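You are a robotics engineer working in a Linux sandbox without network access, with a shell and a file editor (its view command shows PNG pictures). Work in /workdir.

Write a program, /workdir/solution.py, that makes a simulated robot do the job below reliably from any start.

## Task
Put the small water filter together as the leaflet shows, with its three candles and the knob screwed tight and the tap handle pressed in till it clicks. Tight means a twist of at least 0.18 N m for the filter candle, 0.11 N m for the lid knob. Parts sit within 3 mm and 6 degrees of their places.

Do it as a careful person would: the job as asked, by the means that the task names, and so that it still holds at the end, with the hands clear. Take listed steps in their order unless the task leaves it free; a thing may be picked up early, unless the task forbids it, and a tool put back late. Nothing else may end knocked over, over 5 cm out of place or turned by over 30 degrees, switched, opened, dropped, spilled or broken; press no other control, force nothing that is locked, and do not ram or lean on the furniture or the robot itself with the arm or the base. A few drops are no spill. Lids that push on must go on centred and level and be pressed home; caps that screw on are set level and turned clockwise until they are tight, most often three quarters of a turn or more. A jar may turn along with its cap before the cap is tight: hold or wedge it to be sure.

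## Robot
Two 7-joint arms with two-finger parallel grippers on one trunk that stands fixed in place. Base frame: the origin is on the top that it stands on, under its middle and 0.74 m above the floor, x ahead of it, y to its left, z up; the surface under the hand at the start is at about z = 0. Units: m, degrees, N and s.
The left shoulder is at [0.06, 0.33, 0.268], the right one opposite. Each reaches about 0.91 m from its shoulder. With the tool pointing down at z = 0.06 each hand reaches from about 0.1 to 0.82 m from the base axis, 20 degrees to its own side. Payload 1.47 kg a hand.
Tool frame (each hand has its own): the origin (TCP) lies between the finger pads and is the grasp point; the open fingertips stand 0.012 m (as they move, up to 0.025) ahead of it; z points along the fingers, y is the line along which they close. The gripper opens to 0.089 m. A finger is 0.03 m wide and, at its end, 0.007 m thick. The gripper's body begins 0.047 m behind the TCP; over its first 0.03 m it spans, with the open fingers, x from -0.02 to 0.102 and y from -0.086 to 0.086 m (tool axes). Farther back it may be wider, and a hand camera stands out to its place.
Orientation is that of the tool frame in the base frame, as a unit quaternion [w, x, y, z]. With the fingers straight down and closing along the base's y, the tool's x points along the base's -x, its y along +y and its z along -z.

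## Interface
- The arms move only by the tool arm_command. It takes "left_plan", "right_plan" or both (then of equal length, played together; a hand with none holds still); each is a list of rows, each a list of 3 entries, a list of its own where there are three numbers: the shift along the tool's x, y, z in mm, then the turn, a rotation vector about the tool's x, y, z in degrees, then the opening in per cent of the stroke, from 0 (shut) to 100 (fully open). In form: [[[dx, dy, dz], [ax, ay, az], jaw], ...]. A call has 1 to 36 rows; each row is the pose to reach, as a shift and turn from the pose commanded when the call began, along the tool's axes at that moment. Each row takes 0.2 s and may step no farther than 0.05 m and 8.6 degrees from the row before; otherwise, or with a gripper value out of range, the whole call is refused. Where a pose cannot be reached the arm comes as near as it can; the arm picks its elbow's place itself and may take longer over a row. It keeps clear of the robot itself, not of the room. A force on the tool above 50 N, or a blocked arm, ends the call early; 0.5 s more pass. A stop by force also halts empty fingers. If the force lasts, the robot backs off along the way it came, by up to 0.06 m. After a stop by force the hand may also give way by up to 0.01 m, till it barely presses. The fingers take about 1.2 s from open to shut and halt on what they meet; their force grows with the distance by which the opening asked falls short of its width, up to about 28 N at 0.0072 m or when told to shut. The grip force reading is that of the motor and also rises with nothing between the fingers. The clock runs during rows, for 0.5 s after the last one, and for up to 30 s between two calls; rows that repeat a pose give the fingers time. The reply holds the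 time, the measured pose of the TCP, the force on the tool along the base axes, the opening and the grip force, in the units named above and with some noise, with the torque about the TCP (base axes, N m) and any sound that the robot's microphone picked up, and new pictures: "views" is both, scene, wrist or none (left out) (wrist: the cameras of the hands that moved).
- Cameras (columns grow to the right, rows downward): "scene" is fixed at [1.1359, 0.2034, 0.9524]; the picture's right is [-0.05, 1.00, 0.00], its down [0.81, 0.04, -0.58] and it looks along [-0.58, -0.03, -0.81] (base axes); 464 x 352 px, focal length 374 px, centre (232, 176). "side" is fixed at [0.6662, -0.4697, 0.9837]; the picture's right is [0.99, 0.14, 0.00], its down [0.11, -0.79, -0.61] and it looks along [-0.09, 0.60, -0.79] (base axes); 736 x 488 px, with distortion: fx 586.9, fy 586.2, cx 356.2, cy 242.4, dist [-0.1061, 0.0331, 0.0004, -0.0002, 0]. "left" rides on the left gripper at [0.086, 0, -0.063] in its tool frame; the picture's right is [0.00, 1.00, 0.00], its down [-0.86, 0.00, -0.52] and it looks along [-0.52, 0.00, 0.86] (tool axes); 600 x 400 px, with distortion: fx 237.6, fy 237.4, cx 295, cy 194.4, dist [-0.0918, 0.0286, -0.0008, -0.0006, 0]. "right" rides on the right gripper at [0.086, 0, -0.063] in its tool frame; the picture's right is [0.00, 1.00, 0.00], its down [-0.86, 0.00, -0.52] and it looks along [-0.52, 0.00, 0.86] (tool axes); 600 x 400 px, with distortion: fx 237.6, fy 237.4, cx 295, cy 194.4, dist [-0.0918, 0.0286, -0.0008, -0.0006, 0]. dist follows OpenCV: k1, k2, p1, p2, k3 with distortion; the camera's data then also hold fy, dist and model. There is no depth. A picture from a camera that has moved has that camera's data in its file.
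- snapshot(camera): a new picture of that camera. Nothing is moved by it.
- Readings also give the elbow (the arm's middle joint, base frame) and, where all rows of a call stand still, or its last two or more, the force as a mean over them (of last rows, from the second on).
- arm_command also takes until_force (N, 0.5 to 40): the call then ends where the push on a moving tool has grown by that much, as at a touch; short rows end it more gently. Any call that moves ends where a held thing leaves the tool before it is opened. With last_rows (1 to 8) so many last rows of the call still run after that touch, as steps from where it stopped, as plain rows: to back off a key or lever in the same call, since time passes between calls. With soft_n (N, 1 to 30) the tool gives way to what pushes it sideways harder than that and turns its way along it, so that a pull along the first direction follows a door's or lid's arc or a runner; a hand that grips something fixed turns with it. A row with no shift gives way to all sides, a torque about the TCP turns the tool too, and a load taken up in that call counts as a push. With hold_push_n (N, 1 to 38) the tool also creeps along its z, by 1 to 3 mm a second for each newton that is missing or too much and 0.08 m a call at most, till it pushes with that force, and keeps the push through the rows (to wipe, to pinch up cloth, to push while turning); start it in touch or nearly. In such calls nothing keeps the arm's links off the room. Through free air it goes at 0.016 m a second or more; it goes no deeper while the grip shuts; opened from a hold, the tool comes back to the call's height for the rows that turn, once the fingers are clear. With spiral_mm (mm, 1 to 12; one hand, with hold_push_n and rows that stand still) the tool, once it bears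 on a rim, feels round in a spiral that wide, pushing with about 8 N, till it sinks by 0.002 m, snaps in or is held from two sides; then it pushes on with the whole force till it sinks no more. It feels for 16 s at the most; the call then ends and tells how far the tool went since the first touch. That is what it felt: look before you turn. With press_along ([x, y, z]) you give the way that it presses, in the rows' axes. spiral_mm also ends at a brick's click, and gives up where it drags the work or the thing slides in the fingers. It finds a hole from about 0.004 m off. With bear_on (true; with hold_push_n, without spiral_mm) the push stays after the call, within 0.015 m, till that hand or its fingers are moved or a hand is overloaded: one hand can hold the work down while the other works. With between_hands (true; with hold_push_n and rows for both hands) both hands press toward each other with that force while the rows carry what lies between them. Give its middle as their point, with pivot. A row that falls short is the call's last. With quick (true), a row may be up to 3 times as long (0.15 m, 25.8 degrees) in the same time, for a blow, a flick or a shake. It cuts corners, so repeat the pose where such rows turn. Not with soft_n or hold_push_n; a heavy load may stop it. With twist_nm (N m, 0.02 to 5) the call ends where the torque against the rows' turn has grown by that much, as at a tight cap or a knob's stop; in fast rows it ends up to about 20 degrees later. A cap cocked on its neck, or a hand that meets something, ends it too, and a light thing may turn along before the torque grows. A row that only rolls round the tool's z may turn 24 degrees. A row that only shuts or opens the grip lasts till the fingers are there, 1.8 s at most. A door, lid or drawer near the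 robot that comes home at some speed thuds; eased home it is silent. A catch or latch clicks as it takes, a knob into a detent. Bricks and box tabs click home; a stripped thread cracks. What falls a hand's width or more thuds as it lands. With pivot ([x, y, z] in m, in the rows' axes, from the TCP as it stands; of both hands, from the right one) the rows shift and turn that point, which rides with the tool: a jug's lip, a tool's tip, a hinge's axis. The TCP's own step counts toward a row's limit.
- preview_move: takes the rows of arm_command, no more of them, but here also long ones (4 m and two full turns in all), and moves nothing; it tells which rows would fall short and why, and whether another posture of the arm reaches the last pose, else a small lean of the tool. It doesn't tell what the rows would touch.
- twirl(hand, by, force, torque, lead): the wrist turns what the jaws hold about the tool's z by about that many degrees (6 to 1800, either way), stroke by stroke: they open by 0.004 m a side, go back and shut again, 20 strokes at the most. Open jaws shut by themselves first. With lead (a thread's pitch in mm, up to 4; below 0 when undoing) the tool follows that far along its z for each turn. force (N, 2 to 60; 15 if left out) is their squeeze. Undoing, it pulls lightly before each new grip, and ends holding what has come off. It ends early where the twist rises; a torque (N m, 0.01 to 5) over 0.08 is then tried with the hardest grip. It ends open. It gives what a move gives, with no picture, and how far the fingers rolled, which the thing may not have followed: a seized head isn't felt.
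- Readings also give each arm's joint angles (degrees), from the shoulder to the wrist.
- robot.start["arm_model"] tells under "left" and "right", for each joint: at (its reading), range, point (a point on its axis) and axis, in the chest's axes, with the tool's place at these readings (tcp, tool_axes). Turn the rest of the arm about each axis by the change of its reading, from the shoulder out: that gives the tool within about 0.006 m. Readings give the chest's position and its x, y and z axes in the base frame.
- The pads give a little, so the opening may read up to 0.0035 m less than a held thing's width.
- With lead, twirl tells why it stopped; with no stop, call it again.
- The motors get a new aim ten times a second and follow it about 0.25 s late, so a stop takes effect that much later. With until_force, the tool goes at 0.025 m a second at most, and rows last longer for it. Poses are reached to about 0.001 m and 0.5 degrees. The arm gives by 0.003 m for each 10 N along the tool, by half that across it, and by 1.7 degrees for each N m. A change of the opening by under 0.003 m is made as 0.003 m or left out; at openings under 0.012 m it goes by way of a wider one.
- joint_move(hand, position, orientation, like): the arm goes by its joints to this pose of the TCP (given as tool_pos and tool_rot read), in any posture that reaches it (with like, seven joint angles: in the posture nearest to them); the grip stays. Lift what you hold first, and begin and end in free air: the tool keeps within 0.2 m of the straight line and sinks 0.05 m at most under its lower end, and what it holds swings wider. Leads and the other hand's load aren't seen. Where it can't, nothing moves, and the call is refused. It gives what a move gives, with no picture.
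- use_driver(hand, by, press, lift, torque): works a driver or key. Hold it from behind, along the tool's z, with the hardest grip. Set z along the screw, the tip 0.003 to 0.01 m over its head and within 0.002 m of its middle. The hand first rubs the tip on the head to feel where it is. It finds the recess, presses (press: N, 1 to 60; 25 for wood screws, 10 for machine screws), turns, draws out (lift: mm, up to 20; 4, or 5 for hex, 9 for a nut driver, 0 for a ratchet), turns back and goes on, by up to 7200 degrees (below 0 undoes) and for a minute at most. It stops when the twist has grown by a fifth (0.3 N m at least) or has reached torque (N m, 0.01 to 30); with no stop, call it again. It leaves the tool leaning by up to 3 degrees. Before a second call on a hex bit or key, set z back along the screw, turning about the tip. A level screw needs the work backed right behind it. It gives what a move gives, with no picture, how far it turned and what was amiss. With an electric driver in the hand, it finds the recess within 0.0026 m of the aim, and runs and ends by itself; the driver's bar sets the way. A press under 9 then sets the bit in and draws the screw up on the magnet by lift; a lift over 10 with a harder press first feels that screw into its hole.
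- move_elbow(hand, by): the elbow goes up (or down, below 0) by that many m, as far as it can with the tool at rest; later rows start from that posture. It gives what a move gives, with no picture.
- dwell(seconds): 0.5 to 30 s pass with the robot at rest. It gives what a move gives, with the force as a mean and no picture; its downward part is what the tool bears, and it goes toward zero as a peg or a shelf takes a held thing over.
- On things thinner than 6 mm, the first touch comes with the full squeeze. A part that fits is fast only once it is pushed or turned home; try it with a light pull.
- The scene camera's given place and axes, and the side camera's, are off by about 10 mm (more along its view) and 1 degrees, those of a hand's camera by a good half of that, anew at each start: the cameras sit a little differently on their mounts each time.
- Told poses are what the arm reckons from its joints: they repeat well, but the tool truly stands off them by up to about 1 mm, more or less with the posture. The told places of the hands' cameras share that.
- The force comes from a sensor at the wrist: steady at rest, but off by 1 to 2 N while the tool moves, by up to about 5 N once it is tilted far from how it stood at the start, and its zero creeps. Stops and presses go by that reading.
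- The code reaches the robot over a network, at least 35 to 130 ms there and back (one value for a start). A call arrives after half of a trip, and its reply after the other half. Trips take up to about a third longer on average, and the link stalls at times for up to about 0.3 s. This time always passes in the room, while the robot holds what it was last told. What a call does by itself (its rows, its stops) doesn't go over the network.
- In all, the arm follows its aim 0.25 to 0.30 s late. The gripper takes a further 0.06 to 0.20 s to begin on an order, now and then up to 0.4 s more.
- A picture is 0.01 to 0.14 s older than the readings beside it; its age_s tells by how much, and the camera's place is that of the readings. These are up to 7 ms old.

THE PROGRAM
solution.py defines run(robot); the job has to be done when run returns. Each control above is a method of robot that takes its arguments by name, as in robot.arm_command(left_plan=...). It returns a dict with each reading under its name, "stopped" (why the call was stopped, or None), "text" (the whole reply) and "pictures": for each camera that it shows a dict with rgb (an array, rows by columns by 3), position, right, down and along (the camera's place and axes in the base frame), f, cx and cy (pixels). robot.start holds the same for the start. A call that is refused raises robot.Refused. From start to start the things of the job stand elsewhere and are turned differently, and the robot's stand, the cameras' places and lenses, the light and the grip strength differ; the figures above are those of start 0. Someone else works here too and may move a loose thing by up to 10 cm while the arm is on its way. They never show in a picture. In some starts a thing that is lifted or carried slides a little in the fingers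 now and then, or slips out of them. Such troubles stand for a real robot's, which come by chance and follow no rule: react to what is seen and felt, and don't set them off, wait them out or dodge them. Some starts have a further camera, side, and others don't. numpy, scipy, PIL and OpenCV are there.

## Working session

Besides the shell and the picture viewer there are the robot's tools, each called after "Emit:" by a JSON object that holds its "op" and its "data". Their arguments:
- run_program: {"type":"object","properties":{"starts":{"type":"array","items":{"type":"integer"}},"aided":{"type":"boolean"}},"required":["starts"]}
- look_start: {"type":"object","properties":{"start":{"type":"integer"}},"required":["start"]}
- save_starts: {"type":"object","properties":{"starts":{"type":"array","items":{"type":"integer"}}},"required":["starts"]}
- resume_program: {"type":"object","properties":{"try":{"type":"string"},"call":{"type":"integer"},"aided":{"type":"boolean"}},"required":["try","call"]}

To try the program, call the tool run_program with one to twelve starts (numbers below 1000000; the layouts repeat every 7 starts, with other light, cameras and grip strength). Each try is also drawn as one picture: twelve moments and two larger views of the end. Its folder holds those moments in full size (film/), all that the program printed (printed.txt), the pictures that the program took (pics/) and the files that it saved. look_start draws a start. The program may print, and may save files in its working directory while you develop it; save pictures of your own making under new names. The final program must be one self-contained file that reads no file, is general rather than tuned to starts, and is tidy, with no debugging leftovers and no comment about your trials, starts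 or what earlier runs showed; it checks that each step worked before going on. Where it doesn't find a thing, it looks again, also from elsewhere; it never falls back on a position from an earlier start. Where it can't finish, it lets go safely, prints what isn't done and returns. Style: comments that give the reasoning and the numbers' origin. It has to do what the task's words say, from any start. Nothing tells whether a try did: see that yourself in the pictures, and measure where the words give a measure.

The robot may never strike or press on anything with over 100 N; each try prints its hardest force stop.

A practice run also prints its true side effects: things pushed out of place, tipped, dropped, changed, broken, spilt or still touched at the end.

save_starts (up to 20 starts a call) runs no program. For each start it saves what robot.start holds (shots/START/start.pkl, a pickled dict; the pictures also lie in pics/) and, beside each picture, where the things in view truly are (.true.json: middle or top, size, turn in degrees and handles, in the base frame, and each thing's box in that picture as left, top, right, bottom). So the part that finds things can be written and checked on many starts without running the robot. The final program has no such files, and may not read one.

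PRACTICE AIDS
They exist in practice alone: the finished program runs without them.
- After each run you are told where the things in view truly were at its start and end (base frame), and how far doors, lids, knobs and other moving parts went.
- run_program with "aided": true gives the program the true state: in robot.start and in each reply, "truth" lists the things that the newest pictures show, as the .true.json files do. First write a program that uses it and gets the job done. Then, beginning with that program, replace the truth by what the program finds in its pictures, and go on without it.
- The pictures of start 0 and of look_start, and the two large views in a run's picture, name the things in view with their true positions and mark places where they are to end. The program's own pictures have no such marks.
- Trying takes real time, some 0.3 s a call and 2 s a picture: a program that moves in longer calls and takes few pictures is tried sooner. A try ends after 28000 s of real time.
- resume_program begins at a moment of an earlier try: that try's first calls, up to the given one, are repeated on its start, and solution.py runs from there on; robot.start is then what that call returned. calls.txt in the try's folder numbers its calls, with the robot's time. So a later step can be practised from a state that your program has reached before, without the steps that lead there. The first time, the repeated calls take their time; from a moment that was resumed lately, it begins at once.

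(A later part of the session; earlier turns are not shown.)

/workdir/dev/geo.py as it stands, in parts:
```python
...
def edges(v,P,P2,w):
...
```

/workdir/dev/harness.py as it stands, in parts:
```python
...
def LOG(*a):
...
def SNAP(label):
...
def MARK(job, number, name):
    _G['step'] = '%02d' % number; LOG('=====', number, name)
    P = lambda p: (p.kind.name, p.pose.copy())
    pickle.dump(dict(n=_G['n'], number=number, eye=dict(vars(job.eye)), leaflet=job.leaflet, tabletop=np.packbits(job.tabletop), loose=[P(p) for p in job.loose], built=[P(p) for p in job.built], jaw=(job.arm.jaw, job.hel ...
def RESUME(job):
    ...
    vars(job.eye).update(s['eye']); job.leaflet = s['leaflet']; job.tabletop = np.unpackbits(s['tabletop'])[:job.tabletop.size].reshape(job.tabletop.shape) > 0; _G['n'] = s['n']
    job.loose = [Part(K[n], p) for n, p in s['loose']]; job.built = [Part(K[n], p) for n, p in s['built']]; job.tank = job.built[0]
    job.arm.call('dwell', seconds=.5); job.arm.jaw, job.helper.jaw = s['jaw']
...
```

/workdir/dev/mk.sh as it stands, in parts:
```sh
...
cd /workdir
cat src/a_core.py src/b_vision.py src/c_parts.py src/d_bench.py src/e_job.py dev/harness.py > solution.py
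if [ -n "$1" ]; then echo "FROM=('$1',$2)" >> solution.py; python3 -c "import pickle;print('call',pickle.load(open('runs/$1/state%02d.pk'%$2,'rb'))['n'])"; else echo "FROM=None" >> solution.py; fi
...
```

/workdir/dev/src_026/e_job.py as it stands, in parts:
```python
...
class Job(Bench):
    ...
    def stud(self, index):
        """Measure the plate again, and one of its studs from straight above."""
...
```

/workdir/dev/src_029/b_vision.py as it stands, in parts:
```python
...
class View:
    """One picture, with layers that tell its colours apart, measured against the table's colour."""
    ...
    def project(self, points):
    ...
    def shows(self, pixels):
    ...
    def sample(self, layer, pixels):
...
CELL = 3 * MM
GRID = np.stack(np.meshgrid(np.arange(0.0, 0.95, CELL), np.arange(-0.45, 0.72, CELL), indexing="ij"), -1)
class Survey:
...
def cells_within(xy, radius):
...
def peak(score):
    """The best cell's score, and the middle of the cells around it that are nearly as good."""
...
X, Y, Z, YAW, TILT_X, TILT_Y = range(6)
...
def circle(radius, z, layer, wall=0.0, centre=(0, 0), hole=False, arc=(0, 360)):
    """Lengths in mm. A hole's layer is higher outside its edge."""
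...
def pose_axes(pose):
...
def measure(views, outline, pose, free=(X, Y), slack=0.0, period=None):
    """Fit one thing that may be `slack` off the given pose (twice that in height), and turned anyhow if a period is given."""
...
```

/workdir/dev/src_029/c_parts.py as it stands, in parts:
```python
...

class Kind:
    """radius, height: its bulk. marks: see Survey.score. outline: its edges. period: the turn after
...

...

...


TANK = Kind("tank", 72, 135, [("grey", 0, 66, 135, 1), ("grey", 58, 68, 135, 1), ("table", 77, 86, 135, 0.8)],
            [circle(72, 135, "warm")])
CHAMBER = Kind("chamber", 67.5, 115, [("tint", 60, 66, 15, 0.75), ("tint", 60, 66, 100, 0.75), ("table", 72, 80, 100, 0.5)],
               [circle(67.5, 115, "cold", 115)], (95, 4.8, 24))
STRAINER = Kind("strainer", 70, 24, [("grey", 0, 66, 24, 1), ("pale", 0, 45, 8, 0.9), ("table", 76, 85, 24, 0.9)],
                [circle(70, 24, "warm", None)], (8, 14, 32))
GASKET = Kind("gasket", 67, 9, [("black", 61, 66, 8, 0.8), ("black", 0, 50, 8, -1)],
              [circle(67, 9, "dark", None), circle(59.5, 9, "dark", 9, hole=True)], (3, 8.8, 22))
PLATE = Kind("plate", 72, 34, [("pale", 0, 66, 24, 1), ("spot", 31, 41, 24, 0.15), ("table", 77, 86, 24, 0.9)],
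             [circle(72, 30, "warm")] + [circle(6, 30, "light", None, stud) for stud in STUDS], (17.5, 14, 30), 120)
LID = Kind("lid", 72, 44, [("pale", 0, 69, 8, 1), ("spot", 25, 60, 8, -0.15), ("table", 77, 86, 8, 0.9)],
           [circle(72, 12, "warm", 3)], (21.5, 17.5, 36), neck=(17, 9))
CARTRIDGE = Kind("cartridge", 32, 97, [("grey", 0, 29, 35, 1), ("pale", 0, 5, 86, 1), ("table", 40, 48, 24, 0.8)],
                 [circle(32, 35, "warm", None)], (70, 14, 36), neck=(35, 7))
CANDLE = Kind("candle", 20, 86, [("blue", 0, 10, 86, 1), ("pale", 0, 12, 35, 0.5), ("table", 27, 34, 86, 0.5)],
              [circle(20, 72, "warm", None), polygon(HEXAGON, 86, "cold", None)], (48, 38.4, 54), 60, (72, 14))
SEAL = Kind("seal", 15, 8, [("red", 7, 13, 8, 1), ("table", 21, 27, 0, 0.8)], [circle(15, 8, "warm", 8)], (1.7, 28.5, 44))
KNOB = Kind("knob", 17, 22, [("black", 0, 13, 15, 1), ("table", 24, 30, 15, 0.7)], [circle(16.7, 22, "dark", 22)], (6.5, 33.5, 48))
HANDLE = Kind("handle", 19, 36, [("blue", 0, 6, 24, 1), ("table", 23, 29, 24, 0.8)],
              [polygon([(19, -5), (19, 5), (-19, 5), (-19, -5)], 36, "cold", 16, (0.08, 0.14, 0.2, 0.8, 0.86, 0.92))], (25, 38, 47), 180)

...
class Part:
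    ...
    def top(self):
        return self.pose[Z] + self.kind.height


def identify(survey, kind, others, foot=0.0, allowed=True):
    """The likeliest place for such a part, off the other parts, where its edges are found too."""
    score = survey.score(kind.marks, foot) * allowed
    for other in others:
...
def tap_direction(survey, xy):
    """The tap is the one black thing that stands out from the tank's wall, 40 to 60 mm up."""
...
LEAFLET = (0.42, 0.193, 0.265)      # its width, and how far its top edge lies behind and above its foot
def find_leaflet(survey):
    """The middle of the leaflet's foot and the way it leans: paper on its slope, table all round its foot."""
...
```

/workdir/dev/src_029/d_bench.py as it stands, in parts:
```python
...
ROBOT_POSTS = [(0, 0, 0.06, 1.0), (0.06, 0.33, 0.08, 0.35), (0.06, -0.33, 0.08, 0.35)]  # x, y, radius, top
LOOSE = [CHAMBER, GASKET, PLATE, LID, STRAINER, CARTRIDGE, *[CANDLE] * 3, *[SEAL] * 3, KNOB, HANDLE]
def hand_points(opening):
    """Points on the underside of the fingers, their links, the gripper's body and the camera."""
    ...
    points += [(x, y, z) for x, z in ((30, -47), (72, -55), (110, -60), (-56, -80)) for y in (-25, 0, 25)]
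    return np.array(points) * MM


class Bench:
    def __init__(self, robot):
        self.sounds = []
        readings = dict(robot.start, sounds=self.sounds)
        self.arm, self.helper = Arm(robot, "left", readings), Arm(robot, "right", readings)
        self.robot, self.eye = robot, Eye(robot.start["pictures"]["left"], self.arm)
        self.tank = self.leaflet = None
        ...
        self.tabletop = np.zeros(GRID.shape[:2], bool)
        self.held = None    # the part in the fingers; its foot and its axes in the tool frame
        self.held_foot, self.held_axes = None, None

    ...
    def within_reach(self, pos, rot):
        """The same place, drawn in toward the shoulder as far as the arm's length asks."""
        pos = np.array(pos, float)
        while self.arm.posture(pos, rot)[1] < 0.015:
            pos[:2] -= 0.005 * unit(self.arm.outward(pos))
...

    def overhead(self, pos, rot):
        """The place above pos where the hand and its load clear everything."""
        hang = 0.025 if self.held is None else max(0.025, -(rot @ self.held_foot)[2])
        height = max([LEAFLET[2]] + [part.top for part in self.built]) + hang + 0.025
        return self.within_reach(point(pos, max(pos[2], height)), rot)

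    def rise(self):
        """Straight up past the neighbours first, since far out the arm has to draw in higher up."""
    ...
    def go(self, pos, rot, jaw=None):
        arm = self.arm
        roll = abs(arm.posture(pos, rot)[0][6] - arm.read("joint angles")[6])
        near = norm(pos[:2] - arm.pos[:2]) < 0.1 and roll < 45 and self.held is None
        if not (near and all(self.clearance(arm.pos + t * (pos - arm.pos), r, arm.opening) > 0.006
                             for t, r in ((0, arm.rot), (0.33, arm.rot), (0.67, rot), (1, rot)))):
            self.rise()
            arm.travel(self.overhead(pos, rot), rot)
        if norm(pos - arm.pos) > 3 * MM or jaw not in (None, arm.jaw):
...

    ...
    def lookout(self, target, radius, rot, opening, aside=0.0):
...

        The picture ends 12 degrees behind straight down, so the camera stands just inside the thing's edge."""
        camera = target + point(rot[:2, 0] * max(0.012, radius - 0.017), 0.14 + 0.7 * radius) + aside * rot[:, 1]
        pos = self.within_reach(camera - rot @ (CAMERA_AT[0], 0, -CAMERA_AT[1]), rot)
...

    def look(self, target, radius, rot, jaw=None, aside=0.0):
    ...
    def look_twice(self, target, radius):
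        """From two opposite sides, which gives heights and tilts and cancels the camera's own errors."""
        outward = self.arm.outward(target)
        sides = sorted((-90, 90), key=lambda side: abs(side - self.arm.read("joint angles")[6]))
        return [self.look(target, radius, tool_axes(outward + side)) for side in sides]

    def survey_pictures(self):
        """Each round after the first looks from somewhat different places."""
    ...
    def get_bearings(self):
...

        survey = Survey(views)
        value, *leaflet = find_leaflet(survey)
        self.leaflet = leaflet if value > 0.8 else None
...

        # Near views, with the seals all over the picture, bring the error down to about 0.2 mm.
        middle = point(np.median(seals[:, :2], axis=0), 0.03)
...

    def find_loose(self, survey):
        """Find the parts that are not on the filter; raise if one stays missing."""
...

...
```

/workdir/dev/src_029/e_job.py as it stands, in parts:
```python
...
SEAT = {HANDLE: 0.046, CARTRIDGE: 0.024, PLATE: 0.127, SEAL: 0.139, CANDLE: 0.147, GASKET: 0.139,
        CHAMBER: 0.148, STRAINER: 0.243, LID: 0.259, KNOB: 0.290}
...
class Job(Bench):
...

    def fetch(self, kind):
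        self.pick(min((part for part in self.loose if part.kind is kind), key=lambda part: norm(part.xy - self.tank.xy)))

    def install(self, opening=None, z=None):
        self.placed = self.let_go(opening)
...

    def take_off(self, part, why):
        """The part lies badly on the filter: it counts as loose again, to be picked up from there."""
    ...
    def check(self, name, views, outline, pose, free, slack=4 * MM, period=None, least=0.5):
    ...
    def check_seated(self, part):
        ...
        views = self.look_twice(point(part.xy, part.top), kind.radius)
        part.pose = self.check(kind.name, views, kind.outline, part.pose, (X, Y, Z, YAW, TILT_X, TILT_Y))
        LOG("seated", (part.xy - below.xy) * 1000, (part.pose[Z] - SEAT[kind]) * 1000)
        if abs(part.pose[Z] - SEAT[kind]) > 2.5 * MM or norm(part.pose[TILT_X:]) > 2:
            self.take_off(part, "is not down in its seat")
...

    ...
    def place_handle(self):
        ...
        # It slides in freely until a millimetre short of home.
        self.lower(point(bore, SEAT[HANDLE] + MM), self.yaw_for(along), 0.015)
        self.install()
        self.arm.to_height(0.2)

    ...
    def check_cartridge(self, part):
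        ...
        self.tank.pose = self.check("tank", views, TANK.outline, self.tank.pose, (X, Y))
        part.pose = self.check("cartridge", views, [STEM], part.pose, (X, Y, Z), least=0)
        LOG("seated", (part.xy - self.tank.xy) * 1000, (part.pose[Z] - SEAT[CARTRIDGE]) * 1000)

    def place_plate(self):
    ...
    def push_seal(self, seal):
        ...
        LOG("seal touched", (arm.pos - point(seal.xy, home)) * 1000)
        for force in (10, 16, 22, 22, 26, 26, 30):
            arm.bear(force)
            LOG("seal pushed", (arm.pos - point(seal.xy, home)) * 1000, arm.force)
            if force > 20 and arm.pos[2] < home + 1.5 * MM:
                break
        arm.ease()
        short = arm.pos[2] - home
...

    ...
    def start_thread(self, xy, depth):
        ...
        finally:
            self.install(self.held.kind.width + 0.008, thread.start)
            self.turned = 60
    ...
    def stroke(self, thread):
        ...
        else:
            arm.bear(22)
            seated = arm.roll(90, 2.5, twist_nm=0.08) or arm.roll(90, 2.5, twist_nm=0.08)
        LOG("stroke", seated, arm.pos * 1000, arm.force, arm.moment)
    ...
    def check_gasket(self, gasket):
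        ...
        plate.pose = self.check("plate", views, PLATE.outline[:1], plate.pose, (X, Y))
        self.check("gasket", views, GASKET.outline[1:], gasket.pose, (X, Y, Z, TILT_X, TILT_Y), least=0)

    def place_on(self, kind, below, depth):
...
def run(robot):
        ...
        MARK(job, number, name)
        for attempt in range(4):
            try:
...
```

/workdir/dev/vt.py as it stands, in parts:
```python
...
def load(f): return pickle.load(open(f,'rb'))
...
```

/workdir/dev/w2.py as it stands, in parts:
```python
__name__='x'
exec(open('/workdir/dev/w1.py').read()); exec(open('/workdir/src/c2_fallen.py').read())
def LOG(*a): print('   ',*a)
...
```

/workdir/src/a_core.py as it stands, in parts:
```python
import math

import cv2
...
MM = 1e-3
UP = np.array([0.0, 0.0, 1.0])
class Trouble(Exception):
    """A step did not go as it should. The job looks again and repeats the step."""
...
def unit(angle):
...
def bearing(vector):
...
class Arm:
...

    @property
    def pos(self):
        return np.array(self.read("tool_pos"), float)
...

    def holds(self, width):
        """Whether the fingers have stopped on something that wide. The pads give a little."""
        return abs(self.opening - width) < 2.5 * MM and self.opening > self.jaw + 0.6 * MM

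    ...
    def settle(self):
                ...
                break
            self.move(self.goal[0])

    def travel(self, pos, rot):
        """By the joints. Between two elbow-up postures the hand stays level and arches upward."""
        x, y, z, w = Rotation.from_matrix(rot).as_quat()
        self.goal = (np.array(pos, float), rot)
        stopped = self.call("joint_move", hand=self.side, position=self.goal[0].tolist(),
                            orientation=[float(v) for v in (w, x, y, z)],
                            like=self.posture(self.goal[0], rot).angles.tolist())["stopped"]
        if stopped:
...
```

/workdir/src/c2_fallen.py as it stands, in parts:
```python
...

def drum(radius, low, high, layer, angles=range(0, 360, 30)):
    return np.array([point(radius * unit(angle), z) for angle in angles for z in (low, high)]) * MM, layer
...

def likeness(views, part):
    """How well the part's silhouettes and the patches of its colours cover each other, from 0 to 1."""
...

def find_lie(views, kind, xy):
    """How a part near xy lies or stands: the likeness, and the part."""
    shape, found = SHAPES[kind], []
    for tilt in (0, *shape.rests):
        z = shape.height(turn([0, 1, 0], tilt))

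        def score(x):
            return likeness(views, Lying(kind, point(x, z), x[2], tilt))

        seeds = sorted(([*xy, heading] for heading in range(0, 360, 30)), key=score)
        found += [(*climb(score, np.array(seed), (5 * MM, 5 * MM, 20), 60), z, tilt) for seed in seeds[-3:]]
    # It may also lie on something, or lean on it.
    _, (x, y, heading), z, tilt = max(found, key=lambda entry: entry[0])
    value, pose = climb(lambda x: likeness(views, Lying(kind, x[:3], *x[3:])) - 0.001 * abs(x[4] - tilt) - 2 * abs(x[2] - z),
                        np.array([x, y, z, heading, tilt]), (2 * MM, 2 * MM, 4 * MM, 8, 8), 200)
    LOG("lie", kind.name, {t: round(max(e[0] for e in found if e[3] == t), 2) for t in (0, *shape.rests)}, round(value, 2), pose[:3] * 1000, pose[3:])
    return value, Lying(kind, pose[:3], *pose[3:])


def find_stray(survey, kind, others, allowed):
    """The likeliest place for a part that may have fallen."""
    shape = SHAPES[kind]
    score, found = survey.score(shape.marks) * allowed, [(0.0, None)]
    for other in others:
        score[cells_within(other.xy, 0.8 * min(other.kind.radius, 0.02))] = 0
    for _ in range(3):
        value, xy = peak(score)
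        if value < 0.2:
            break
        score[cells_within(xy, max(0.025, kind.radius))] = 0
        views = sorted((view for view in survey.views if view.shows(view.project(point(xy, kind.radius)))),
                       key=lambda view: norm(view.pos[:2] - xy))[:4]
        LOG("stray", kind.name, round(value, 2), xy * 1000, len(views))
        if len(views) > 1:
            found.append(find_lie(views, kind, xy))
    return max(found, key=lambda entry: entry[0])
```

```bash
cd /workdir; python3 - <<'E'
def sub(f,a,b,n=1):
    s=open(f).read(); assert s.count(a)>=1,(f,a); assert n!=1 or s.count(a)==1,(f,a,s.count(a)); open(f,'w').write(s.replace(a,b))
def between(f,a,b,new):
    s=open(f).read(); i=s.index(a); j=s.index(b,i) if b else len(s); open(f,'w').write(s[:i]+new+s[j:])
A,C,F,D,J='src/a_core.py','src/c_parts.py','src/c2_fallen.py','src/d_bench.py','src/e_job.py'
sub(A,'''            self.move(self.goal[0])

    def travel(self, pos, rot):
        """By the joints. Between two elbow-up postures the hand stays level and arches upward."""
''','''            self.move(self.goal[0])
        if norm(self.goal[0] - self.pos) > 3 * MM or (self.rot * self.goal[1]).sum() < 1 + 2 * math.cos(math.radians(3)):
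            raise Trouble("the hand does not get to its place")

    def travel(self, pos, rot, bound_for=None):
        """By the joints, into the posture that suits the place it is bound for after that.

        Between two elbow-up postures the hand stays level and arches upward."""
''')
sub(A,"like=self.posture(self.goal[0], rot).angles.tolist())","like=self.posture(pos if bound_for is None else bound_for, rot).angles.tolist())")
sub(A,"abs(self.opening - width) < 2.5 * MM and","abs(self.opening - width) < play and")
sub(A,"def holds(self, width):","def holds(self, width, play=2.5 * MM):")

between(C,'class Kind:','TANK = ','''class Grip:
    """tip: the fingertips' height above the part's foot. width: the part's there. opening: the
    fingers' on their way there. yaws: the tool's, counted from the part's."""

    def __init__(self, tip, width, opening, yaws=range(0, 360, 10)):
        self.tip, self.width, self.opening, self.yaws = tip * MM, width * MM, opening * MM, yaws


class Kind:
    """radius, height: its bulk. marks: see Survey.score. outline: its edges. grips: the best first.
    period: the turn after which it looks the same, if its yaw matters. neck: above which height it is how slim."""

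    def __init__(self, name, radius, height, marks, outline, grips=(), period=None, neck=None):
        self.name, self.radius, self.height = name, radius * MM, height * MM
        self.marks, self.outline, self.grips, self.period = marks, outline, grips, period
        self.posts = np.array([(radius, neck[0]), (neck[1], height)] if neck else [(radius, height)]) * MM


''')
for a,b in [('(95, 4.8, 24))','[Grip(95, 4.8, 24)])'),('(8, 14, 32))','[Grip(8, 14, 32)])'),('(3, 8.8, 22))','[Grip(3, 8.8, 22)])'),
  (' (17.5, 14, 30), 120)','\n             [Grip(17.5, 14, 30, range(0, 360, 60))], 120)      # the fingers pass between the studs'),('(21.5, 17.5, 36),','[Grip(21.5, 17.5, 36)],'),('(70, 14, 36),','[Grip(70, 14, 36)],'),
  ('(48, 38.4, 54),','[Grip(48, 38.4, 54)],'),(' [circle(15, 8, "warm", 8)], (1.7, 28.5, 44))','\n            [circle(15, 8, "warm", 8)], [Grip(1.7, 28.5, 44)])'),(' [circle(16.7, 22, "dark", 22)], (6.5, 33.5, 48))','\n            [circle(16.7, 22, "dark", 22)], [Grip(6.5, 33.5, 48)])'),
  (' (25, 38, 47), 180)','\n              [Grip(25, 38, 47, (90, 270)), Grip(25, 10, 20, (0, 180))], 180)')]: sub(C,a,b)
sub(C,'''        return self.pose[Z] + self.kind.height
''','''        return self.pose[Z] + self.kind.height

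    @property
    def posts(self):
        return [(*self.xy, radius, self.pose[Z] + top) for radius, top in self.kind.posts]
''')

between(F,'def drum(','def likeness','''def drum(radius, low, high, layer):
    return np.array([point(radius * unit(angle), z) for angle in range(0, 360, 30) for z in (low, high)]) * MM, layer


def tube(inner, outer, height, layer):
    return [(np.array([point(radius * unit(angle + step), z) for radius in (inner, outer) for step in (0, 30)
                       for z in (0, height)]) * MM, layer) for angle in range(0, 360, 30)]


class Shape:
    """pieces: convex solids and their colours. middle: the height of its bulk. rests: the tilts at
    which it can lie still. marks: as in Survey.score, but true however it lies.

    holds: where the pads' middle goes (across and along its axis), its width there and the opening.
    slant: a tilt from which it surely drops back onto its foot."""

    def __init__(self, pieces, middle, rests, marks, holds, slant):
        self.middle, self.rests, self.marks, self.slant = middle * MM, rests, marks, slant
        self.pieces = [(points - self.middle * UP, layer) for points, layer in pieces]
        self.points = np.vstack([points for points, _ in self.pieces])
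        self.holds = [(np.array([0, y, z - middle]) * MM, Grip(0, width, opening)) for y, z, width, opening in holds]

    def height(self, axes):
        """Of its middle, when it touches the table."""
        return -(self.points @ axes[2]).min()


BAR = np.array([(x, y, z) for x in (-5, 5) for y in (-19, 19) for z in (20, 36)]) * MM, "blue"
SHAPES = {
    CHAMBER: Shape(tube(64, 67.5, 115, "tint"), 57.5, (90,), [("tint", 0, 66, 67, 0.6), ("table", 90, 105, 67, 0.5)],
                   [(-64.5, 110, 7, 28), (64.5, 110, 7, 28)], 4),
    GASKET: Shape(tube(60, 68, 9, "black"), 4.5, (8, 15), [("black", 55, 71, 20, 0.4), ("black", 0, 45, 20, -1)],
                  [(-63, 15, 8.8, 22), (63, 15, 8.8, 22)], 4),
    PLATE: Shape([drum(68, 0, 9, "grey"), drum(73, 9, 30, "grey")], 17, (10,), PLATE.marks, [(0, 30, 14, 24)], 4),
    LID: Shape([drum(57, 0, 9, "grey"), drum(73, 9, 12, "grey")], 9, (10,), LID.marks, [(0, 33, 17.5, 32)], 4),
    STRAINER: Shape([drum(63, 0, 20, "grey"), drum(71, 20, 24, "grey")], 12, (10,), STRAINER.marks, [(0, 20, 14, 30)], 4),
    CARTRIDGE: Shape([drum(32, 0, 35, "grey"), drum(7, 35, 97, "grey")], 17.5, (90, 112),
                     [("grey", 0, 18, 32, 1), ("table", 45, 60, 32, 0.6)], [(0, 75, 14, 28)], 10),
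    CANDLE: Shape([drum(20, 0, 14, "blue"), drum(20, 14, 72, "pale"), drum(13, 72, 86, "blue")], 43, (90,),
                  [("pale", 0, 14, 25, 1), ("blue", 30, 42, 25, 0.2)], [(0, 55, 39, 50), (0, 35, 39, 50), (0, 92, 26, 36)], 4),
    SEAL: Shape([drum(15, 0, 8, "red")], 4, (90,), [("red", 0, 12, 12, 0.6)], [(0, 4, 27, 40)], 35),
    KNOB: Shape([drum(9, 0, 8, "grey"), drum(17, 8, 22, "grey")], 14, (39, 86, 180),
                [("black", 0, 14, 15, 0.7), ("table", 24, 30, 15, 0.6)], [(0, 15, 33, 45)], 10),
    HANDLE: Shape([drum(5.5, 0, 16, "blue"), drum(10.5, 16, 20, "blue"), BAR], 24, (110, 180),
                  [("blue", 0, 9, 12, 1), ("table", 26, 32, 12, 0.6)], [(0, 28, 38, 48)], 5)}
LEVELS = (0.0, 0.012, 0.024)    # the table, the lid or the plate's floor, and the strainer's rim


class Lying:
    """A part whose axis may be tilted toward a heading."""

    def __init__(self, kind, middle, heading, tilt):
        self.kind, self.shape, self.middle = kind, SHAPES[kind], np.array(middle, float)
        self.heading, self.tilt = heading + 180 * (wrap(tilt) < 0), abs(wrap(tilt))
        self.xy, self.axes = self.middle[:2], turn(UP, self.heading) @ turn([0, 1, 0], self.tilt)
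        self.foot = self.middle - self.shape.middle * self.axes[:, 2]

    @property
    def top(self):
        return self.middle[2] + self.shape.height(-self.axes)

    @property
    def posts(self):
        inset = min(self.kind.radius, self.kind.height / 2)
        return [(*(self.foot + along * self.axes[:, 2])[:2], self.kind.radius, self.top)
                for along in np.linspace(inset, self.kind.height - inset, 4)]

    def readings(self):
        """The part, and the other way to think of it if either end may be its top or it stands on its head."""
        if self.kind in (CHAMBER, SEAL) and self.tilt > 60:
            return [self, Lying(self.kind, self.middle, self.heading + 180, 180 - self.tilt)]
        if self.tilt > 150:
            return [Lying(self.kind, self.middle, self.heading + side, 180) for side in (0, 180)]
        return [self]


''')
between(F,'def find_lie',None,'''def find_lie(views, kind, xy):
    """How a part near xy stands or lies: the likeness, and the part."""
    shape, found = SHAPES[kind], []
    for tilt, level in [(0, level) for level in LEVELS] + [(tilt, 0) for tilt in shape.rests]:
        z = level + shape.height(turn([0, 1, 0], tilt))

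        def resting(x):
            return likeness(views, Lying(kind, point(x, z), x[2], tilt))

        def leaning(x):     # on a neighbour it may lie a little otherwise
            return likeness(views, Lying(kind, x[:3], *x[3:])) - 0.001 * abs(x[4] - tilt) - 2 * abs(x[2] - z) - level

        seeds = sorted(([*xy, heading] for heading in range(0, 360, 30)), key=resting)[-4 if tilt else -1:]
        _, (x, y, heading) = max((climb(resting, np.array(seed), (5 * MM, 5 * MM, 20), 60) for seed in seeds), key=lambda best: best[0])
        found.append(climb(leaning, np.array([x, y, z, heading, tilt]), (2 * MM, 2 * MM, 4 * MM, 8, 6), 150))
    value, pose = max(found, key=lambda best: best[0])
    LOG("lie", kind.name, [(round(float(p[4])), round(float(v), 2)) for v, p in found], pose[:3] * 1000, pose[3:])
    return value, Lying(kind, pose[:3], *pose[3:])


def find_stray(survey, kind, allowed):
    """The likeliest place for a part that has been moved or has fallen, if it is in sight."""
    score, best, found = survey.score(SHAPES[kind].marks) * allowed, 0.3, None
    for _ in range(3):
        value, xy = peak(score)
        if value < best / 2:
            break
        score[cells_within(xy, max(0.025, kind.radius))] = 0
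        views = sorted((view for view in survey.views if view.shows(view.project(point(xy, SHAPES[kind].middle)))),
                       key=lambda view: norm(view.pos[:2] - xy))[:4]
        LOG("stray", kind.name, round(value, 2), xy * 1000, len(views))
        if len(views) > 1:
            like, part = find_lie(views, kind, xy)
            like *= 0.7 + 0.3 * value
            if like > best and allowed[cells_within(part.xy, CELL)].any():
                best, found = like, part
    return found
''')

sub(D,'''    return np.array(points) * MM

''','''    return np.array(points) * MM


def lowest(rot, opening):
    """The least height of the TCP over the table. The margin grows with the distance from the fingertips."""
    points = hand_points(opening)
    return (1.2 * MM + 0.03 * np.linalg.norm(points - fingertip(opening) * UP, axis=1) - points @ rot[2]).max()

''')
between(D,'''        self.held = None    # the part''','    @property\n    def tap','''        # The part in the fingers and its grip; its foot, its axes and its outermost points in the tool frame.
        self.held = self.grip = self.held_foot = self.held_axes = self.load = None

    # --- Getting about ---

    def room(self, points, ignore=()):
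        """The least distance from these points to anything known. Things count as posts from the table up."""
        posts = ROBOT_POSTS + [post for part in self.loose + self.built if part not in ignore for post in part.posts]
        if self.tank and self.tank not in ignore:
            posts += [(*self.tap, 0.02, 0.082), (*(0.3 * self.tank.xy + 0.7 * self.tap), 0.012, 0.05)]
        posts = np.array(posts)
        gaps = np.maximum(np.linalg.norm(points[:, None, :2] - posts[:, :2], axis=-1) - posts[:, 2],
                          points[:, None, 2] - posts[:, 3])
        if self.leaflet:
            (foot, lean), (width, depth, height) = self.leaflet, LEAFLET
            along, back = (points[:, :2] - foot) @ unit(lean - 90), (points[:, :2] - foot) @ unit(lean)
            above = (points[:, 2] * depth - back * height) / math.hypot(depth, height)
            gaps = np.append(gaps, np.max([abs(along) - width / 2, back - depth, above], axis=0))
        return gaps.min()

    def clearance(self, pos, rot, opening, ignore=()):
        return self.room(pos + hand_points(opening) @ rot.T, ignore)

    def margin(self, pos, rot, opening, ignore=()):
        """The room round a hand that may lean far, and so bring the wrist and the forearm low."""
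        posture = self.arm.posture(pos, rot)
        if not posture.possible or abs(posture.roll) > 145:
            return -1.0
        return min(self.clearance(pos, rot, opening, ignore), posture.spare - 0.012,
                   min(self.room(posture.links), posture.links[:, 2].min()) - LINK_RADIUS)

''')
sub(D,"self.arm.posture(pos, rot)[1] < 0.015","self.arm.posture(pos, rot).spare < 0.015")
sub(D,'''        hang = 0.025 if self.held is None else max(0.025, -(rot @ self.held_foot)[2])
''','''        hang = 0.025 if self.held is None else max(0.025, -(self.load @ rot[2]).min())
        if min(-rot[2, 2], -self.arm.rot[2, 2]) < 0.96:     # a leaning hand sinks and swings on its way
            hang = 0.09 + (0 if self.held is None else np.linalg.norm(self.load, axis=1).max())
''')
sub(D,'''        roll = abs(arm.posture(pos, rot)[0][6] - arm.read("joint angles")[6])
        near = norm(pos[:2] - arm.pos[:2]) < 0.1 and roll < 45 and self.held is None
''','''        swing = abs(arm.posture(pos, rot).angles - arm.read("joint angles"))[4:].max()
        near = norm(pos[:2] - arm.pos[:2]) < 0.1 and swing < 45 and arm.rot[:, 2] @ rot[:, 2] > 0.96 and self.held is None
''')
sub(D,"arm.travel(self.overhead(pos, rot), rot)","arm.travel(self.overhead(pos, rot), rot, pos)")
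sub(D,'''        camera = target + point(''','''        aside += 0.015 * wrap(self.rounds - 1, 3)       # after trouble, look from a little elsewhere
        camera = target + point(''')
sub(D,'''        outward = self.arm.outward(target)
        sides''','''        outward = self.arm.outward(target) + 35 * wrap(self.rounds - 1, 3)
        sides''')
between(D,'''        survey = Survey(views)
        value, *leaflet''','        # Near views','''        self.tank, self.built, self.loose = None, [], []
        missing = self.find_things(Survey(views))
        if missing:
            raise Trouble("not in sight: " + ", ".join(kind.name for kind in missing))

''')
between(D,'    def find_loose',None,'''    def find_filter(self, survey):
        """Find the tank, or follow it if it has been moved with all that is on it."""
        if self.tank is None:
            self.tank = identify(survey, TANK, [])
            if self.tank is None:
                raise Trouble("the tank is not in sight")
            self.tank.pose[YAW], self.built = tap_direction(survey, self.tank.xy), [self.tank]
            return
        top = [part for part in self.built if part.kind.radius > 0.06 and part.kind is not GASKET][-1]
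        found = identify(survey, top.kind, [], top.pose[Z], cells_within(top.xy, 0.15))
        if found and norm(found.xy - top.xy) > 0.006:
            LOG("filter moved", (found.xy - top.xy) * 1000)
            old, turned = top.xy, wrap(tap_direction(survey, found.xy) - self.tank.pose[YAW])
            for part in self.built:
                part.pose[:2] = found.xy + turn(UP, turned)[:2, :2] @ (part.xy - old)
                part.pose[YAW] += turned

    def on_filter(self, part):
        return norm(part.xy - self.tank.xy) < TANK.radius

    def vacant(self, kind):
        """Where a stray part may be. Only coloured ones would show on the wide grey parts."""
        posts = ROBOT_POSTS + self.tank.posts + [(*(self.tank.xy + t * (self.tap - self.tank.xy)), 0.018, 0) for t in (0.7, 0.85, 1)]
        for other in self.loose:
            if other.kind.radius < 0.06 or other.kind is not GASKET and kind in (CARTRIDGE, KNOB, PLATE, LID, STRAINER):
                posts += other.posts
        return self.tabletop & ~np.any([cells_within((x, y), radius) for x, y, radius, _ in posts], axis=0)

    def find_things(self, survey):
        """Find the leaflet, the filter and the loose parts; return the kinds of those not in sight.

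        At first all stand upright. Later on, only those that are still in their places surely do."""
        value, *leaflet = find_leaflet(survey)
        self.leaflet = leaflet if value > 0.8 else self.leaflet
        first, before = self.tank is None, self.loose
        self.find_filter(survey)
        self.loose = [part for part in before if self.on_filter(part)]
        kinds, strays, missing = list(LOOSE), [], []
        for part in self.built[1:] + self.loose:
            kinds.remove(part.kind)
        for kind in kinds:
            others = self.built + [part for part in self.loose if {kind, part.kind} != {GASKET, STRAINER}]
            places = [part for part in before if part.kind is kind and isinstance(part, Part)]
            allowed = first or np.any([cells_within(part.xy, 0.006) for part in places], axis=0)
            part = identify(survey, kind, others, 0.0, allowed)
            if kind is GASKET:      # it is handed over lying on the strainer's rim
                part = identify(survey, kind, others, STRAINER.height, allowed) or part
            if part and (first or any(norm(part.xy - old.xy) < 0.006 for old in places)):
                self.loose.append(part)
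            else:
                strays.append(kind)
        self.tabletop |= ndimage.binary_closing(survey.share("table", 0, 0.01, 0) > 0.7, iterations=6)
        for part in self.loose:
            self.tabletop |= cells_within(part.xy, part.kind.radius + 0.02)
        for kind in strays:
            part = find_stray(survey, kind, self.vacant(kind))
            if part is None:
                missing.append(kind)
            else:
                self.loose.append(part)
        LOG("found", [(p.kind.name, np.round(p.xy * 1000).tolist(), round(getattr(p, "tilt", -1))) for p in self.loose], [k.name for k in missing])
        return missing

    def look_round(self):
        self.find_things(Survey([View(picture, self.eye) for picture in self.survey_pictures()]))

    # --- Picking up ---

    def plan_grasp(self, part):
        """The tool pose and grip with the most room around them. Far out, leaning the hand keeps the elbow high."""
        kind, options = part.kind, []
        walled = kind in (GASKET, CHAMBER)
        for rank, grip in enumerate(kind.grips):
            for yaw, lean, side in itertools.product(part.pose[YAW] + np.array(grip.yaws), (0, 12), (-90, 90) if walled else (0,)):
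                rot = tool_axes(yaw, lean)
                xy = part.xy + walled * (kind.radius - grip.width / 2) * unit(yaw + side)
                tip = max(part.pose[Z] + grip.tip, 1.2 * MM + 0.015 * math.sin(math.radians(lean)))
                pos = point(xy, tip) - fingertip(grip.width) * rot[:, 2]
                posture = self.arm.posture(pos, rot)
                if posture.possible and abs(posture.roll) < 150:
                    room = self.clearance(pos, rot, grip.opening, self.beneath(part))
                    lookout = self.lookout(point(part.xy, part.top), kind.radius, rot, grip.opening)
                    options.append((min(room, 0.015) + 0.2 * min(posture.spare, 0.06) - 0.004 * (lean > 0) - 0.011 * rank
                                    - 0.02 * lookout[2] - 1e-5 * abs(posture.roll), pos, rot, grip))
        if not options:
            raise Trouble(f"the {kind.name} is out of reach")
        return max(options, key=lambda option: option[0])[1:]

    def beneath(self, part):
        """The part, and what it lies on or in."""
        return [other for other in self.loose + self.built if other is part
                or other.kind.radius > 0.06 and norm(other.xy - part.xy) < other.kind.radius]

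    def forget(self, part, why):
        """The part is not as it was thought to be; the next look round will search for it anew."""
        if not self.on_filter(part):
            self.loose.remove(part)
        raise Trouble(why)

    def close_on(self, part, pos, grip, play):
        """The last stretch, by feel, and the grip."""
        arm, name = self.arm, part.kind.name
        arm.settle()
        if arm.move(pos, until_force=4):
            if norm(arm.pos - pos) > 3 * MM:
                self.forget(part, f"the fingers met something beside the {name}")
            arm.move(arm.pos + MM * UP)
        # A seal squashes under the full grip and would then not go over its stud.
        arm.grip(grip.width - 1.5 * MM if part.kind is SEAL else 0.0)
        if not arm.holds(grip.width, play):
            self.forget(part, f"the fingers did not close on the {name} as they should")
        self.loose.remove(part)
        self.held, self.grip = part, grip

    def pick(self, part):
        arm, kind = self.arm, part.kind
        _, rot, grip = self.plan_grasp(part)
        view = self.look(point(part.xy, part.top), kind.radius, rot, grip.opening)
        if not self.on_filter(part):
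            pose, share = measure([view], kind.outline, part.pose, (X, Y, YAW), 6 * MM, kind.period)
            LOG("pick", kind.name, share, (pose - part.pose)[:2] * 1000, pose)
            if share < 0.55:
                self.forget(part, f"the {kind.name} is no longer where it was seen")
            part.pose = pose
        pos, rot, grip = self.plan_grasp(part)
        above = point(pos, part.top + 0.035)
        self.go(self.within_reach(point(pos, max(above[2], arm.pos[2])), rot), rot, grip.opening)
        arm.move(above)
        self.close_on(part, pos, grip, 2.5 * MM)
        self.held_foot, self.held_axes = arm.rot.T @ (part.pose[:3] - arm.pos), arm.rot.T @ pose_axes(part.pose)
        # The fingers have centred what they hold between them.
        self.held_foot[1] = round(self.held_foot[1] / kind.radius) * (kind.radius - grip.width / 2)
        self.load = self.held_foot + (SHAPES[kind].points + SHAPES[kind].middle * UP) @ self.held_axes.T
        SNAP("held")
        self.rise()

    # --- Putting down ---

    def carrying(self, foot, yaw):
        """The tool pose that stands the held part upright with its foot there, turned to that yaw."""
        rot = turn(UP, yaw) @ self.held_axes.T
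        return foot - rot @ self.held_foot, rot

    def yaw_for(self, tool_yaw):
        """The held part's yaw when the tool has that yaw."""
        return tool_yaw - bearing(self.held_axes[1, :2]) - 90

    def lower(self, foot, yaw, depth):
        """Bring the held part down by feel into a seat that is `depth` deep.

        A part that has slid down in the fingers seems to stop short; on the seat's rim it would stop higher still."""
        arm = self.arm
        pos, rot = self.carrying(foot, yaw)
        self.go(pos + (depth + 0.012) * UP, rot)
        arm.settle()
        SNAP("over")
        for n in range(13):
            aim = pos + point((n > 0) * (1.2 if n < 7 else 2.4) * MM * unit(60 * n + 30 * (n > 6)), 0)
            if n:
                arm.move(point(aim, arm.pos[2] + 0.003))
            touched = arm.move(aim - 0.005 * UP, until_force=4)
            LOG("touch", touched, (arm.pos - pos) * 1000)
            if not touched:
                raise Trouble(f"the {self.held.kind.name} met no seat")
            if arm.pos[2] - pos[2] > 2.5 * MM:
                arm.sink(5)
                LOG("pushed", (arm.pos - pos) * 1000, arm.force, arm.moment)
                arm.ease()
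            if arm.pos[2] - pos[2] < depth - 2.5 * MM:
                return
        raise Trouble(f"the {self.held.kind.name} does not go into its seat")

    def let_go(self, opening=None):
        """Open, and note where the part was left."""
        arm, kind = self.arm, self.held.kind
        part = Part(kind, [*(arm.pos + arm.rot @ self.held_foot), bearing((arm.rot @ self.held_axes)[:, 0]), 0, 0])
        self.held = None
        arm.grip(opening or self.grip.opening)
        return part

    def free_spots(self):
        """The roomiest places on the table that are easy to reach, and their room."""
        room = ndimage.distance_transform_edt(self.tabletop) * CELL
        for x, y, radius, top in [post for part in self.loose + self.built for post in part.posts] + [(*self.tap, 0.02, 0.08)]:
            room = np.minimum(room, np.linalg.norm(GRID - (x, y), axis=-1) - radius - 0.15 * top)
        reach = np.linalg.norm(GRID - self.arm.shoulder, axis=-1)
        room = np.minimum(room, 0.12) - 0.05 * abs(reach - 0.5)
        room[(reach < 0.33) | (reach > 0.66) | (GRID[..., 0] < 0.25) | (GRID[..., 1] < -0.15)] = 0
        for _ in range(12):
            value, xy = peak(room)
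            room[cells_within(xy, 0.05)] = 0
            yield value, xy

    def set_down(self, rot, heading=None):
        """Put the held part on the table, with the tool leaning as in rot but at any yaw.

        For a part that is laid down toward a heading, leave room for the hand that is to stand it up."""
        arm, opening, radius = self.arm, self.grip.opening, self.held.kind.radius
        z, options = max(-(self.load @ rot[2]).min(), lowest(rot, self.grip.width)), []
        for room, xy in self.free_spots():
            for yaw in range(0, 360, 20) if room > radius else ():
                turned = turn(UP, yaw) @ rot
                pos = point(xy - turned[:2] @ self.load.mean(0), z)
                margin = self.margin(pos, turned, opening)
                if heading is not None:
                    margin = min(margin, self.margin(point(xy, 0.03), tool_axes(heading + yaw + 180, 66), opening))
                options.append((min(margin, 0.02) + 0.15 * (room - radius) - 3e-5 * abs(arm.posture(pos, turned).angles[4:] - (0, 60, 0)).sum(),
                                margin, pos, turned))
        if not options or max(option[1] for option in options) < 0:
            raise Trouble("there is no room on the table")
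        _, margin, pos, turned = max((option for option in options if option[1] >= 0), key=lambda option: option[0])
        LOG("set down", pos * 1000, margin * 1000, arm.posture(pos, turned).angles)
        self.go(pos + 0.025 * UP, turned)
        arm.settle()
        SNAP("down")
        arm.move(pos - 0.005 * UP, until_force=3)
        LOG("put", (arm.pos - pos) * 1000, arm.read("joint angles"))
        part = Lying(self.held.kind, arm.pos + arm.rot @ self.load.mean(0), 0, 0)
        self.let_go()
        self.loose.append(part)
        self.rise()
        return part

    def free_hand(self):
        """Leave the hand empty and high up. A part still held is set down on the table."""
        arm = self.arm
        arm.call("dwell", seconds=0.5)
        arm.goal = (arm.pos, tool_axes(arm.yaw) if abs(arm.rot[2, 2]) > 0.995 else arm.rot)
        if self.held is not None and arm.holds(self.grip.width, 4 * MM):
            self.rise()
            self.set_down(arm.goal[1])
        elif self.held is None and arm.read("grasp_force") > 1.5:
            arm.grip(min(STROKE, arm.opening + 0.01))
        self.held = None
        self.rise()

    # --- Standing up what has fallen ---

    def inspect(self, part):
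        """Look at a stray part from three sides. If it stands upright, it is an ordinary part again."""
        kind, outward = part.kind, self.arm.outward(part.xy)
        views = [self.look(point(part.xy, part.top), 0.08, tool_axes(outward + side), aside=0.05) for side in (-120, 0, 120)]
        like, found = find_lie(views, kind, part.xy)
        if like < 0.35:
            self.forget(part, f"the {kind.name} is not where it seemed to be")
        if found.tilt < (4 if kind.radius > 0.06 else 15):
            found = Part(kind, [*found.xy, min(LEVELS, key=lambda level: abs(level - found.foot[2])), found.heading + 90, 0, 0])
        self.loose[self.loose.index(part)] = found
        return found

    def plan_righting(self, part):
        """A grasp across the part's axis, and the tool's axes for putting it down again.

        Near the table the hand can lean only so far. So it takes the part leaning over its top end
        and sets it down leaning the other way. Without room for that, it only moves the part."""
        options, beneath = [], self.beneath(part)
        for lying in part.readings():
            shape = lying.shape
            turns = [lying.tilt - shape.rests[-2]] if lying.tilt > 150 else [lying.tilt, max(0, lying.tilt - shape.slant)]
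            for (rank, (hold, grip)), side, lean in itertools.product(enumerate(shape.holds), (0, 180), (-15, 0, 15, 30, 38, 45, 55, 66)):
                if lying.kind is CHAMBER and lean < 38:     # the inner finger has to come in by the open end
                    continue
                rot = tool_axes(lying.heading + side, lean if side else -lean)
                pos = lying.middle + lying.axes @ hold - (fingertip(grip.width) - 0.012) * rot[:, 2]
                lift = max(0.0, lowest(rot, grip.width) - pos[2])
                pos[2] += lift
                margin = self.margin(pos, rot, grip.opening, beneath)
                if lift * abs(rot[2, 0]) > 0.013 or lift * abs(rot[2, 2]) > 0.012 or margin < -0.008:    # off the pads, or blocked
                    continue
                worth = min(margin, 0.01) - 0.002 * rank - 0.1 * lift
                options.append((worth - 0.012 - 1e-4 * abs(lean), lying, pos, rot, grip, None))
                for pitch in turns:
                    back = turn(lying.axes[:, 1], -pitch)
                    height = shape.height(back @ lying.axes) + (back @ (pos - lying.middle))[2]
                    drop = max(0.0, lowest(back @ rot, grip.width) - height)
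                    if drop < (0.003 if shape.slant < 8 else 0.01) and abs(pitch - lean) < 70:
                        cost = 0.3 * drop + 1e-4 * (turns[0] - pitch) + 5e-7 * (lean ** 2 + (pitch - lean) ** 2)
                        options.append((worth - cost, lying, pos, rot, grip, back @ rot))
        if not options:
            self.forget(part, f"the {part.kind.name} lies where it cannot be taken")
        return max(options, key=lambda option: option[0])[1:]

    def stand_up(self, part):
        arm = self.arm
        for _ in range(5):
            part = self.inspect(part)
            if isinstance(part, Part):
                return part
            lying, pos, rot, grip, upright = self.plan_righting(part)
            LOG("righting", pos * 1000, "lean", math.degrees(math.acos(-rot[2, 2])), upright is not None and math.degrees(math.acos(-upright[2, 2])), arm.posture(pos, rot).angles, self.margin(pos, rot, grip.opening, self.beneath(part)) * 1000)
            self.go(pos - 0.04 * rot[:, 2] if part.kind is CHAMBER else point(pos, max(pos[2], part.top) + 0.035), rot, grip.opening)
            self.close_on(part, pos, grip, 4 * MM)
            LOG("took", arm.opening * 1000, arm.read("joint angles"))
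            self.held_foot, self.held_axes = arm.rot.T @ (lying.foot - arm.pos), arm.rot.T @ lying.axes
            self.load = (lying.middle - arm.pos + lying.shape.points @ lying.axes.T) @ arm.rot
            self.rise()
            part = self.set_down(rot, lying.heading) if upright is None else self.set_down(upright)
        self.forget(part, f"the {part.kind.name} does not stand up")

    def fetch(self, kind):
        """Pick up such a part: an upright one if there is one, the nearest to the tank first."""
        parts = [part for part in self.loose if part.kind is kind]
        if not parts:
            raise Trouble(f"no {kind.name} is in sight")
        part = min(parts, key=lambda part: (isinstance(part, Lying), norm(part.xy - self.tank.xy)))
        self.pick(self.stand_up(part) if isinstance(part, Lying) else part)
''')
sub(A,'import math\n','import itertools\nimport math\n')
between(J,'    def fetch(self','    def install','')
sub(J,'''        self.lower(point(bore, SEAT[HANDLE] + MM), self.yaw_for(along), 0.015)
        self.install()''','''        yaw = min(along + np.array([90, 270]), key=lambda yaw: abs(wrap(yaw - self.yaw_for(self.arm.outward(bore)))))
        self.lower(point(bore, SEAT[HANDLE] + MM), yaw, 0.015)
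        self.install(self.grip.width + 0.007)''')
sub(J,"self.install(self.held.kind.width + 0.008, thread.start)","self.install(self.grip.width + 0.008, thread.start)")
sub(J,'''        for force in (10, 16, 22, 22, 26, 26, 30):
            arm.bear(force)
            LOG("seal pushed", (arm.pos - point(seal.xy, home)) * 1000, arm.force)
            if force > 20 and arm.pos[2] < home + 1.5 * MM:
                break
''','''        for _ in range(14):
            before = arm.pos[2]
            arm.bear(min(36, arm.force[2] + 9))
            LOG("seal pushed", (arm.pos - point(seal.xy, home)) * 1000, arm.force)
            if arm.force[2] > 18 and arm.pos[2] < home + 1.5 * MM and before - arm.pos[2] < 1.5 * MM:
                break
''')
sub(J,"            arm.bear(22)\n","            arm.bear(17)\n")
sub(J,'''part.pose = self.check(kind.name, views, kind.outline, part.pose, (X, Y, Z, YAW, TILT_X, TILT_Y))''','''part.pose = self.check(kind.name, views, kind.outline, part.pose, (X, Y, Z, YAW, TILT_X, TILT_Y), least=0.4)''')
sub(J,"if abs(part.pose[Z] - SEAT[kind]) > 2.5 * MM or","if part.pose[Z] - SEAT[kind] > 2.5 * MM or")
sub(J,'''(X, Y, Z), least=0)
        LOG("seated", (part.xy - self.tank.xy) * 1000, (part.pose[Z] - SEAT[CARTRIDGE]) * 1000)
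''','''(X, Y, Z), least=0.4)
        LOG("seated", (part.xy - self.tank.xy) * 1000, (part.pose[Z] - SEAT[CARTRIDGE]) * 1000)
        if part.pose[Z] - SEAT[CARTRIDGE] > 3 * MM or norm(part.xy - self.tank.xy) > 2.3 * MM:
            self.take_off(part, "is not in the middle of its socket")
        part.pose[Z] = SEAT[CARTRIDGE]
''')
sub(J,'''        self.check("gasket", views, GASKET.outline[1:], gasket.pose, (X, Y, Z, TILT_X, TILT_Y), least=0)
''','''        # Should it have caught on the plate's rim, the chamber will push it down, and is measured in its turn.
        black = np.max([view.sample("black", view.project(point(plate.xy, 0) + circle(63, z, None).points))
                        for view in views for z in (148, 157, 165)], axis=0)
        LOG("gasket seen", float(black.mean()))
        if black.mean() < 0.6:
            raise Trouble("the gasket is not seen round the candles")
''')
sub(J,"for attempt in range(4):","for attempt in range(6):")
sub('dev/mk.sh','src/c_parts.py src/d_bench.py','src/c_parts.py src/c2_fallen.py src/d_bench.py')
sub('dev/harness.py',"P = lambda p: (p.kind.name, p.pose.copy())","P = lambda p: (p.kind.name, p.pose.copy() if isinstance(p, Part) else (p.middle, p.heading, p.tilt))")
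sub('dev/harness.py',"job.loose = [Part(K[n], p) for n, p in s['loose']]","job.rounds = 1; job.loose = [Part(K[n], p) if len(p) == 6 else Lying(K[n], *p) for n, p in s['loose']]")
E
dev/mk.sh; grep -n "reaches\|kind.width\|kind.opening\|kind.tip" src/*.py | grep -v "reaches=\|in reaches\|, reaches"
```

```text
(no output)
```

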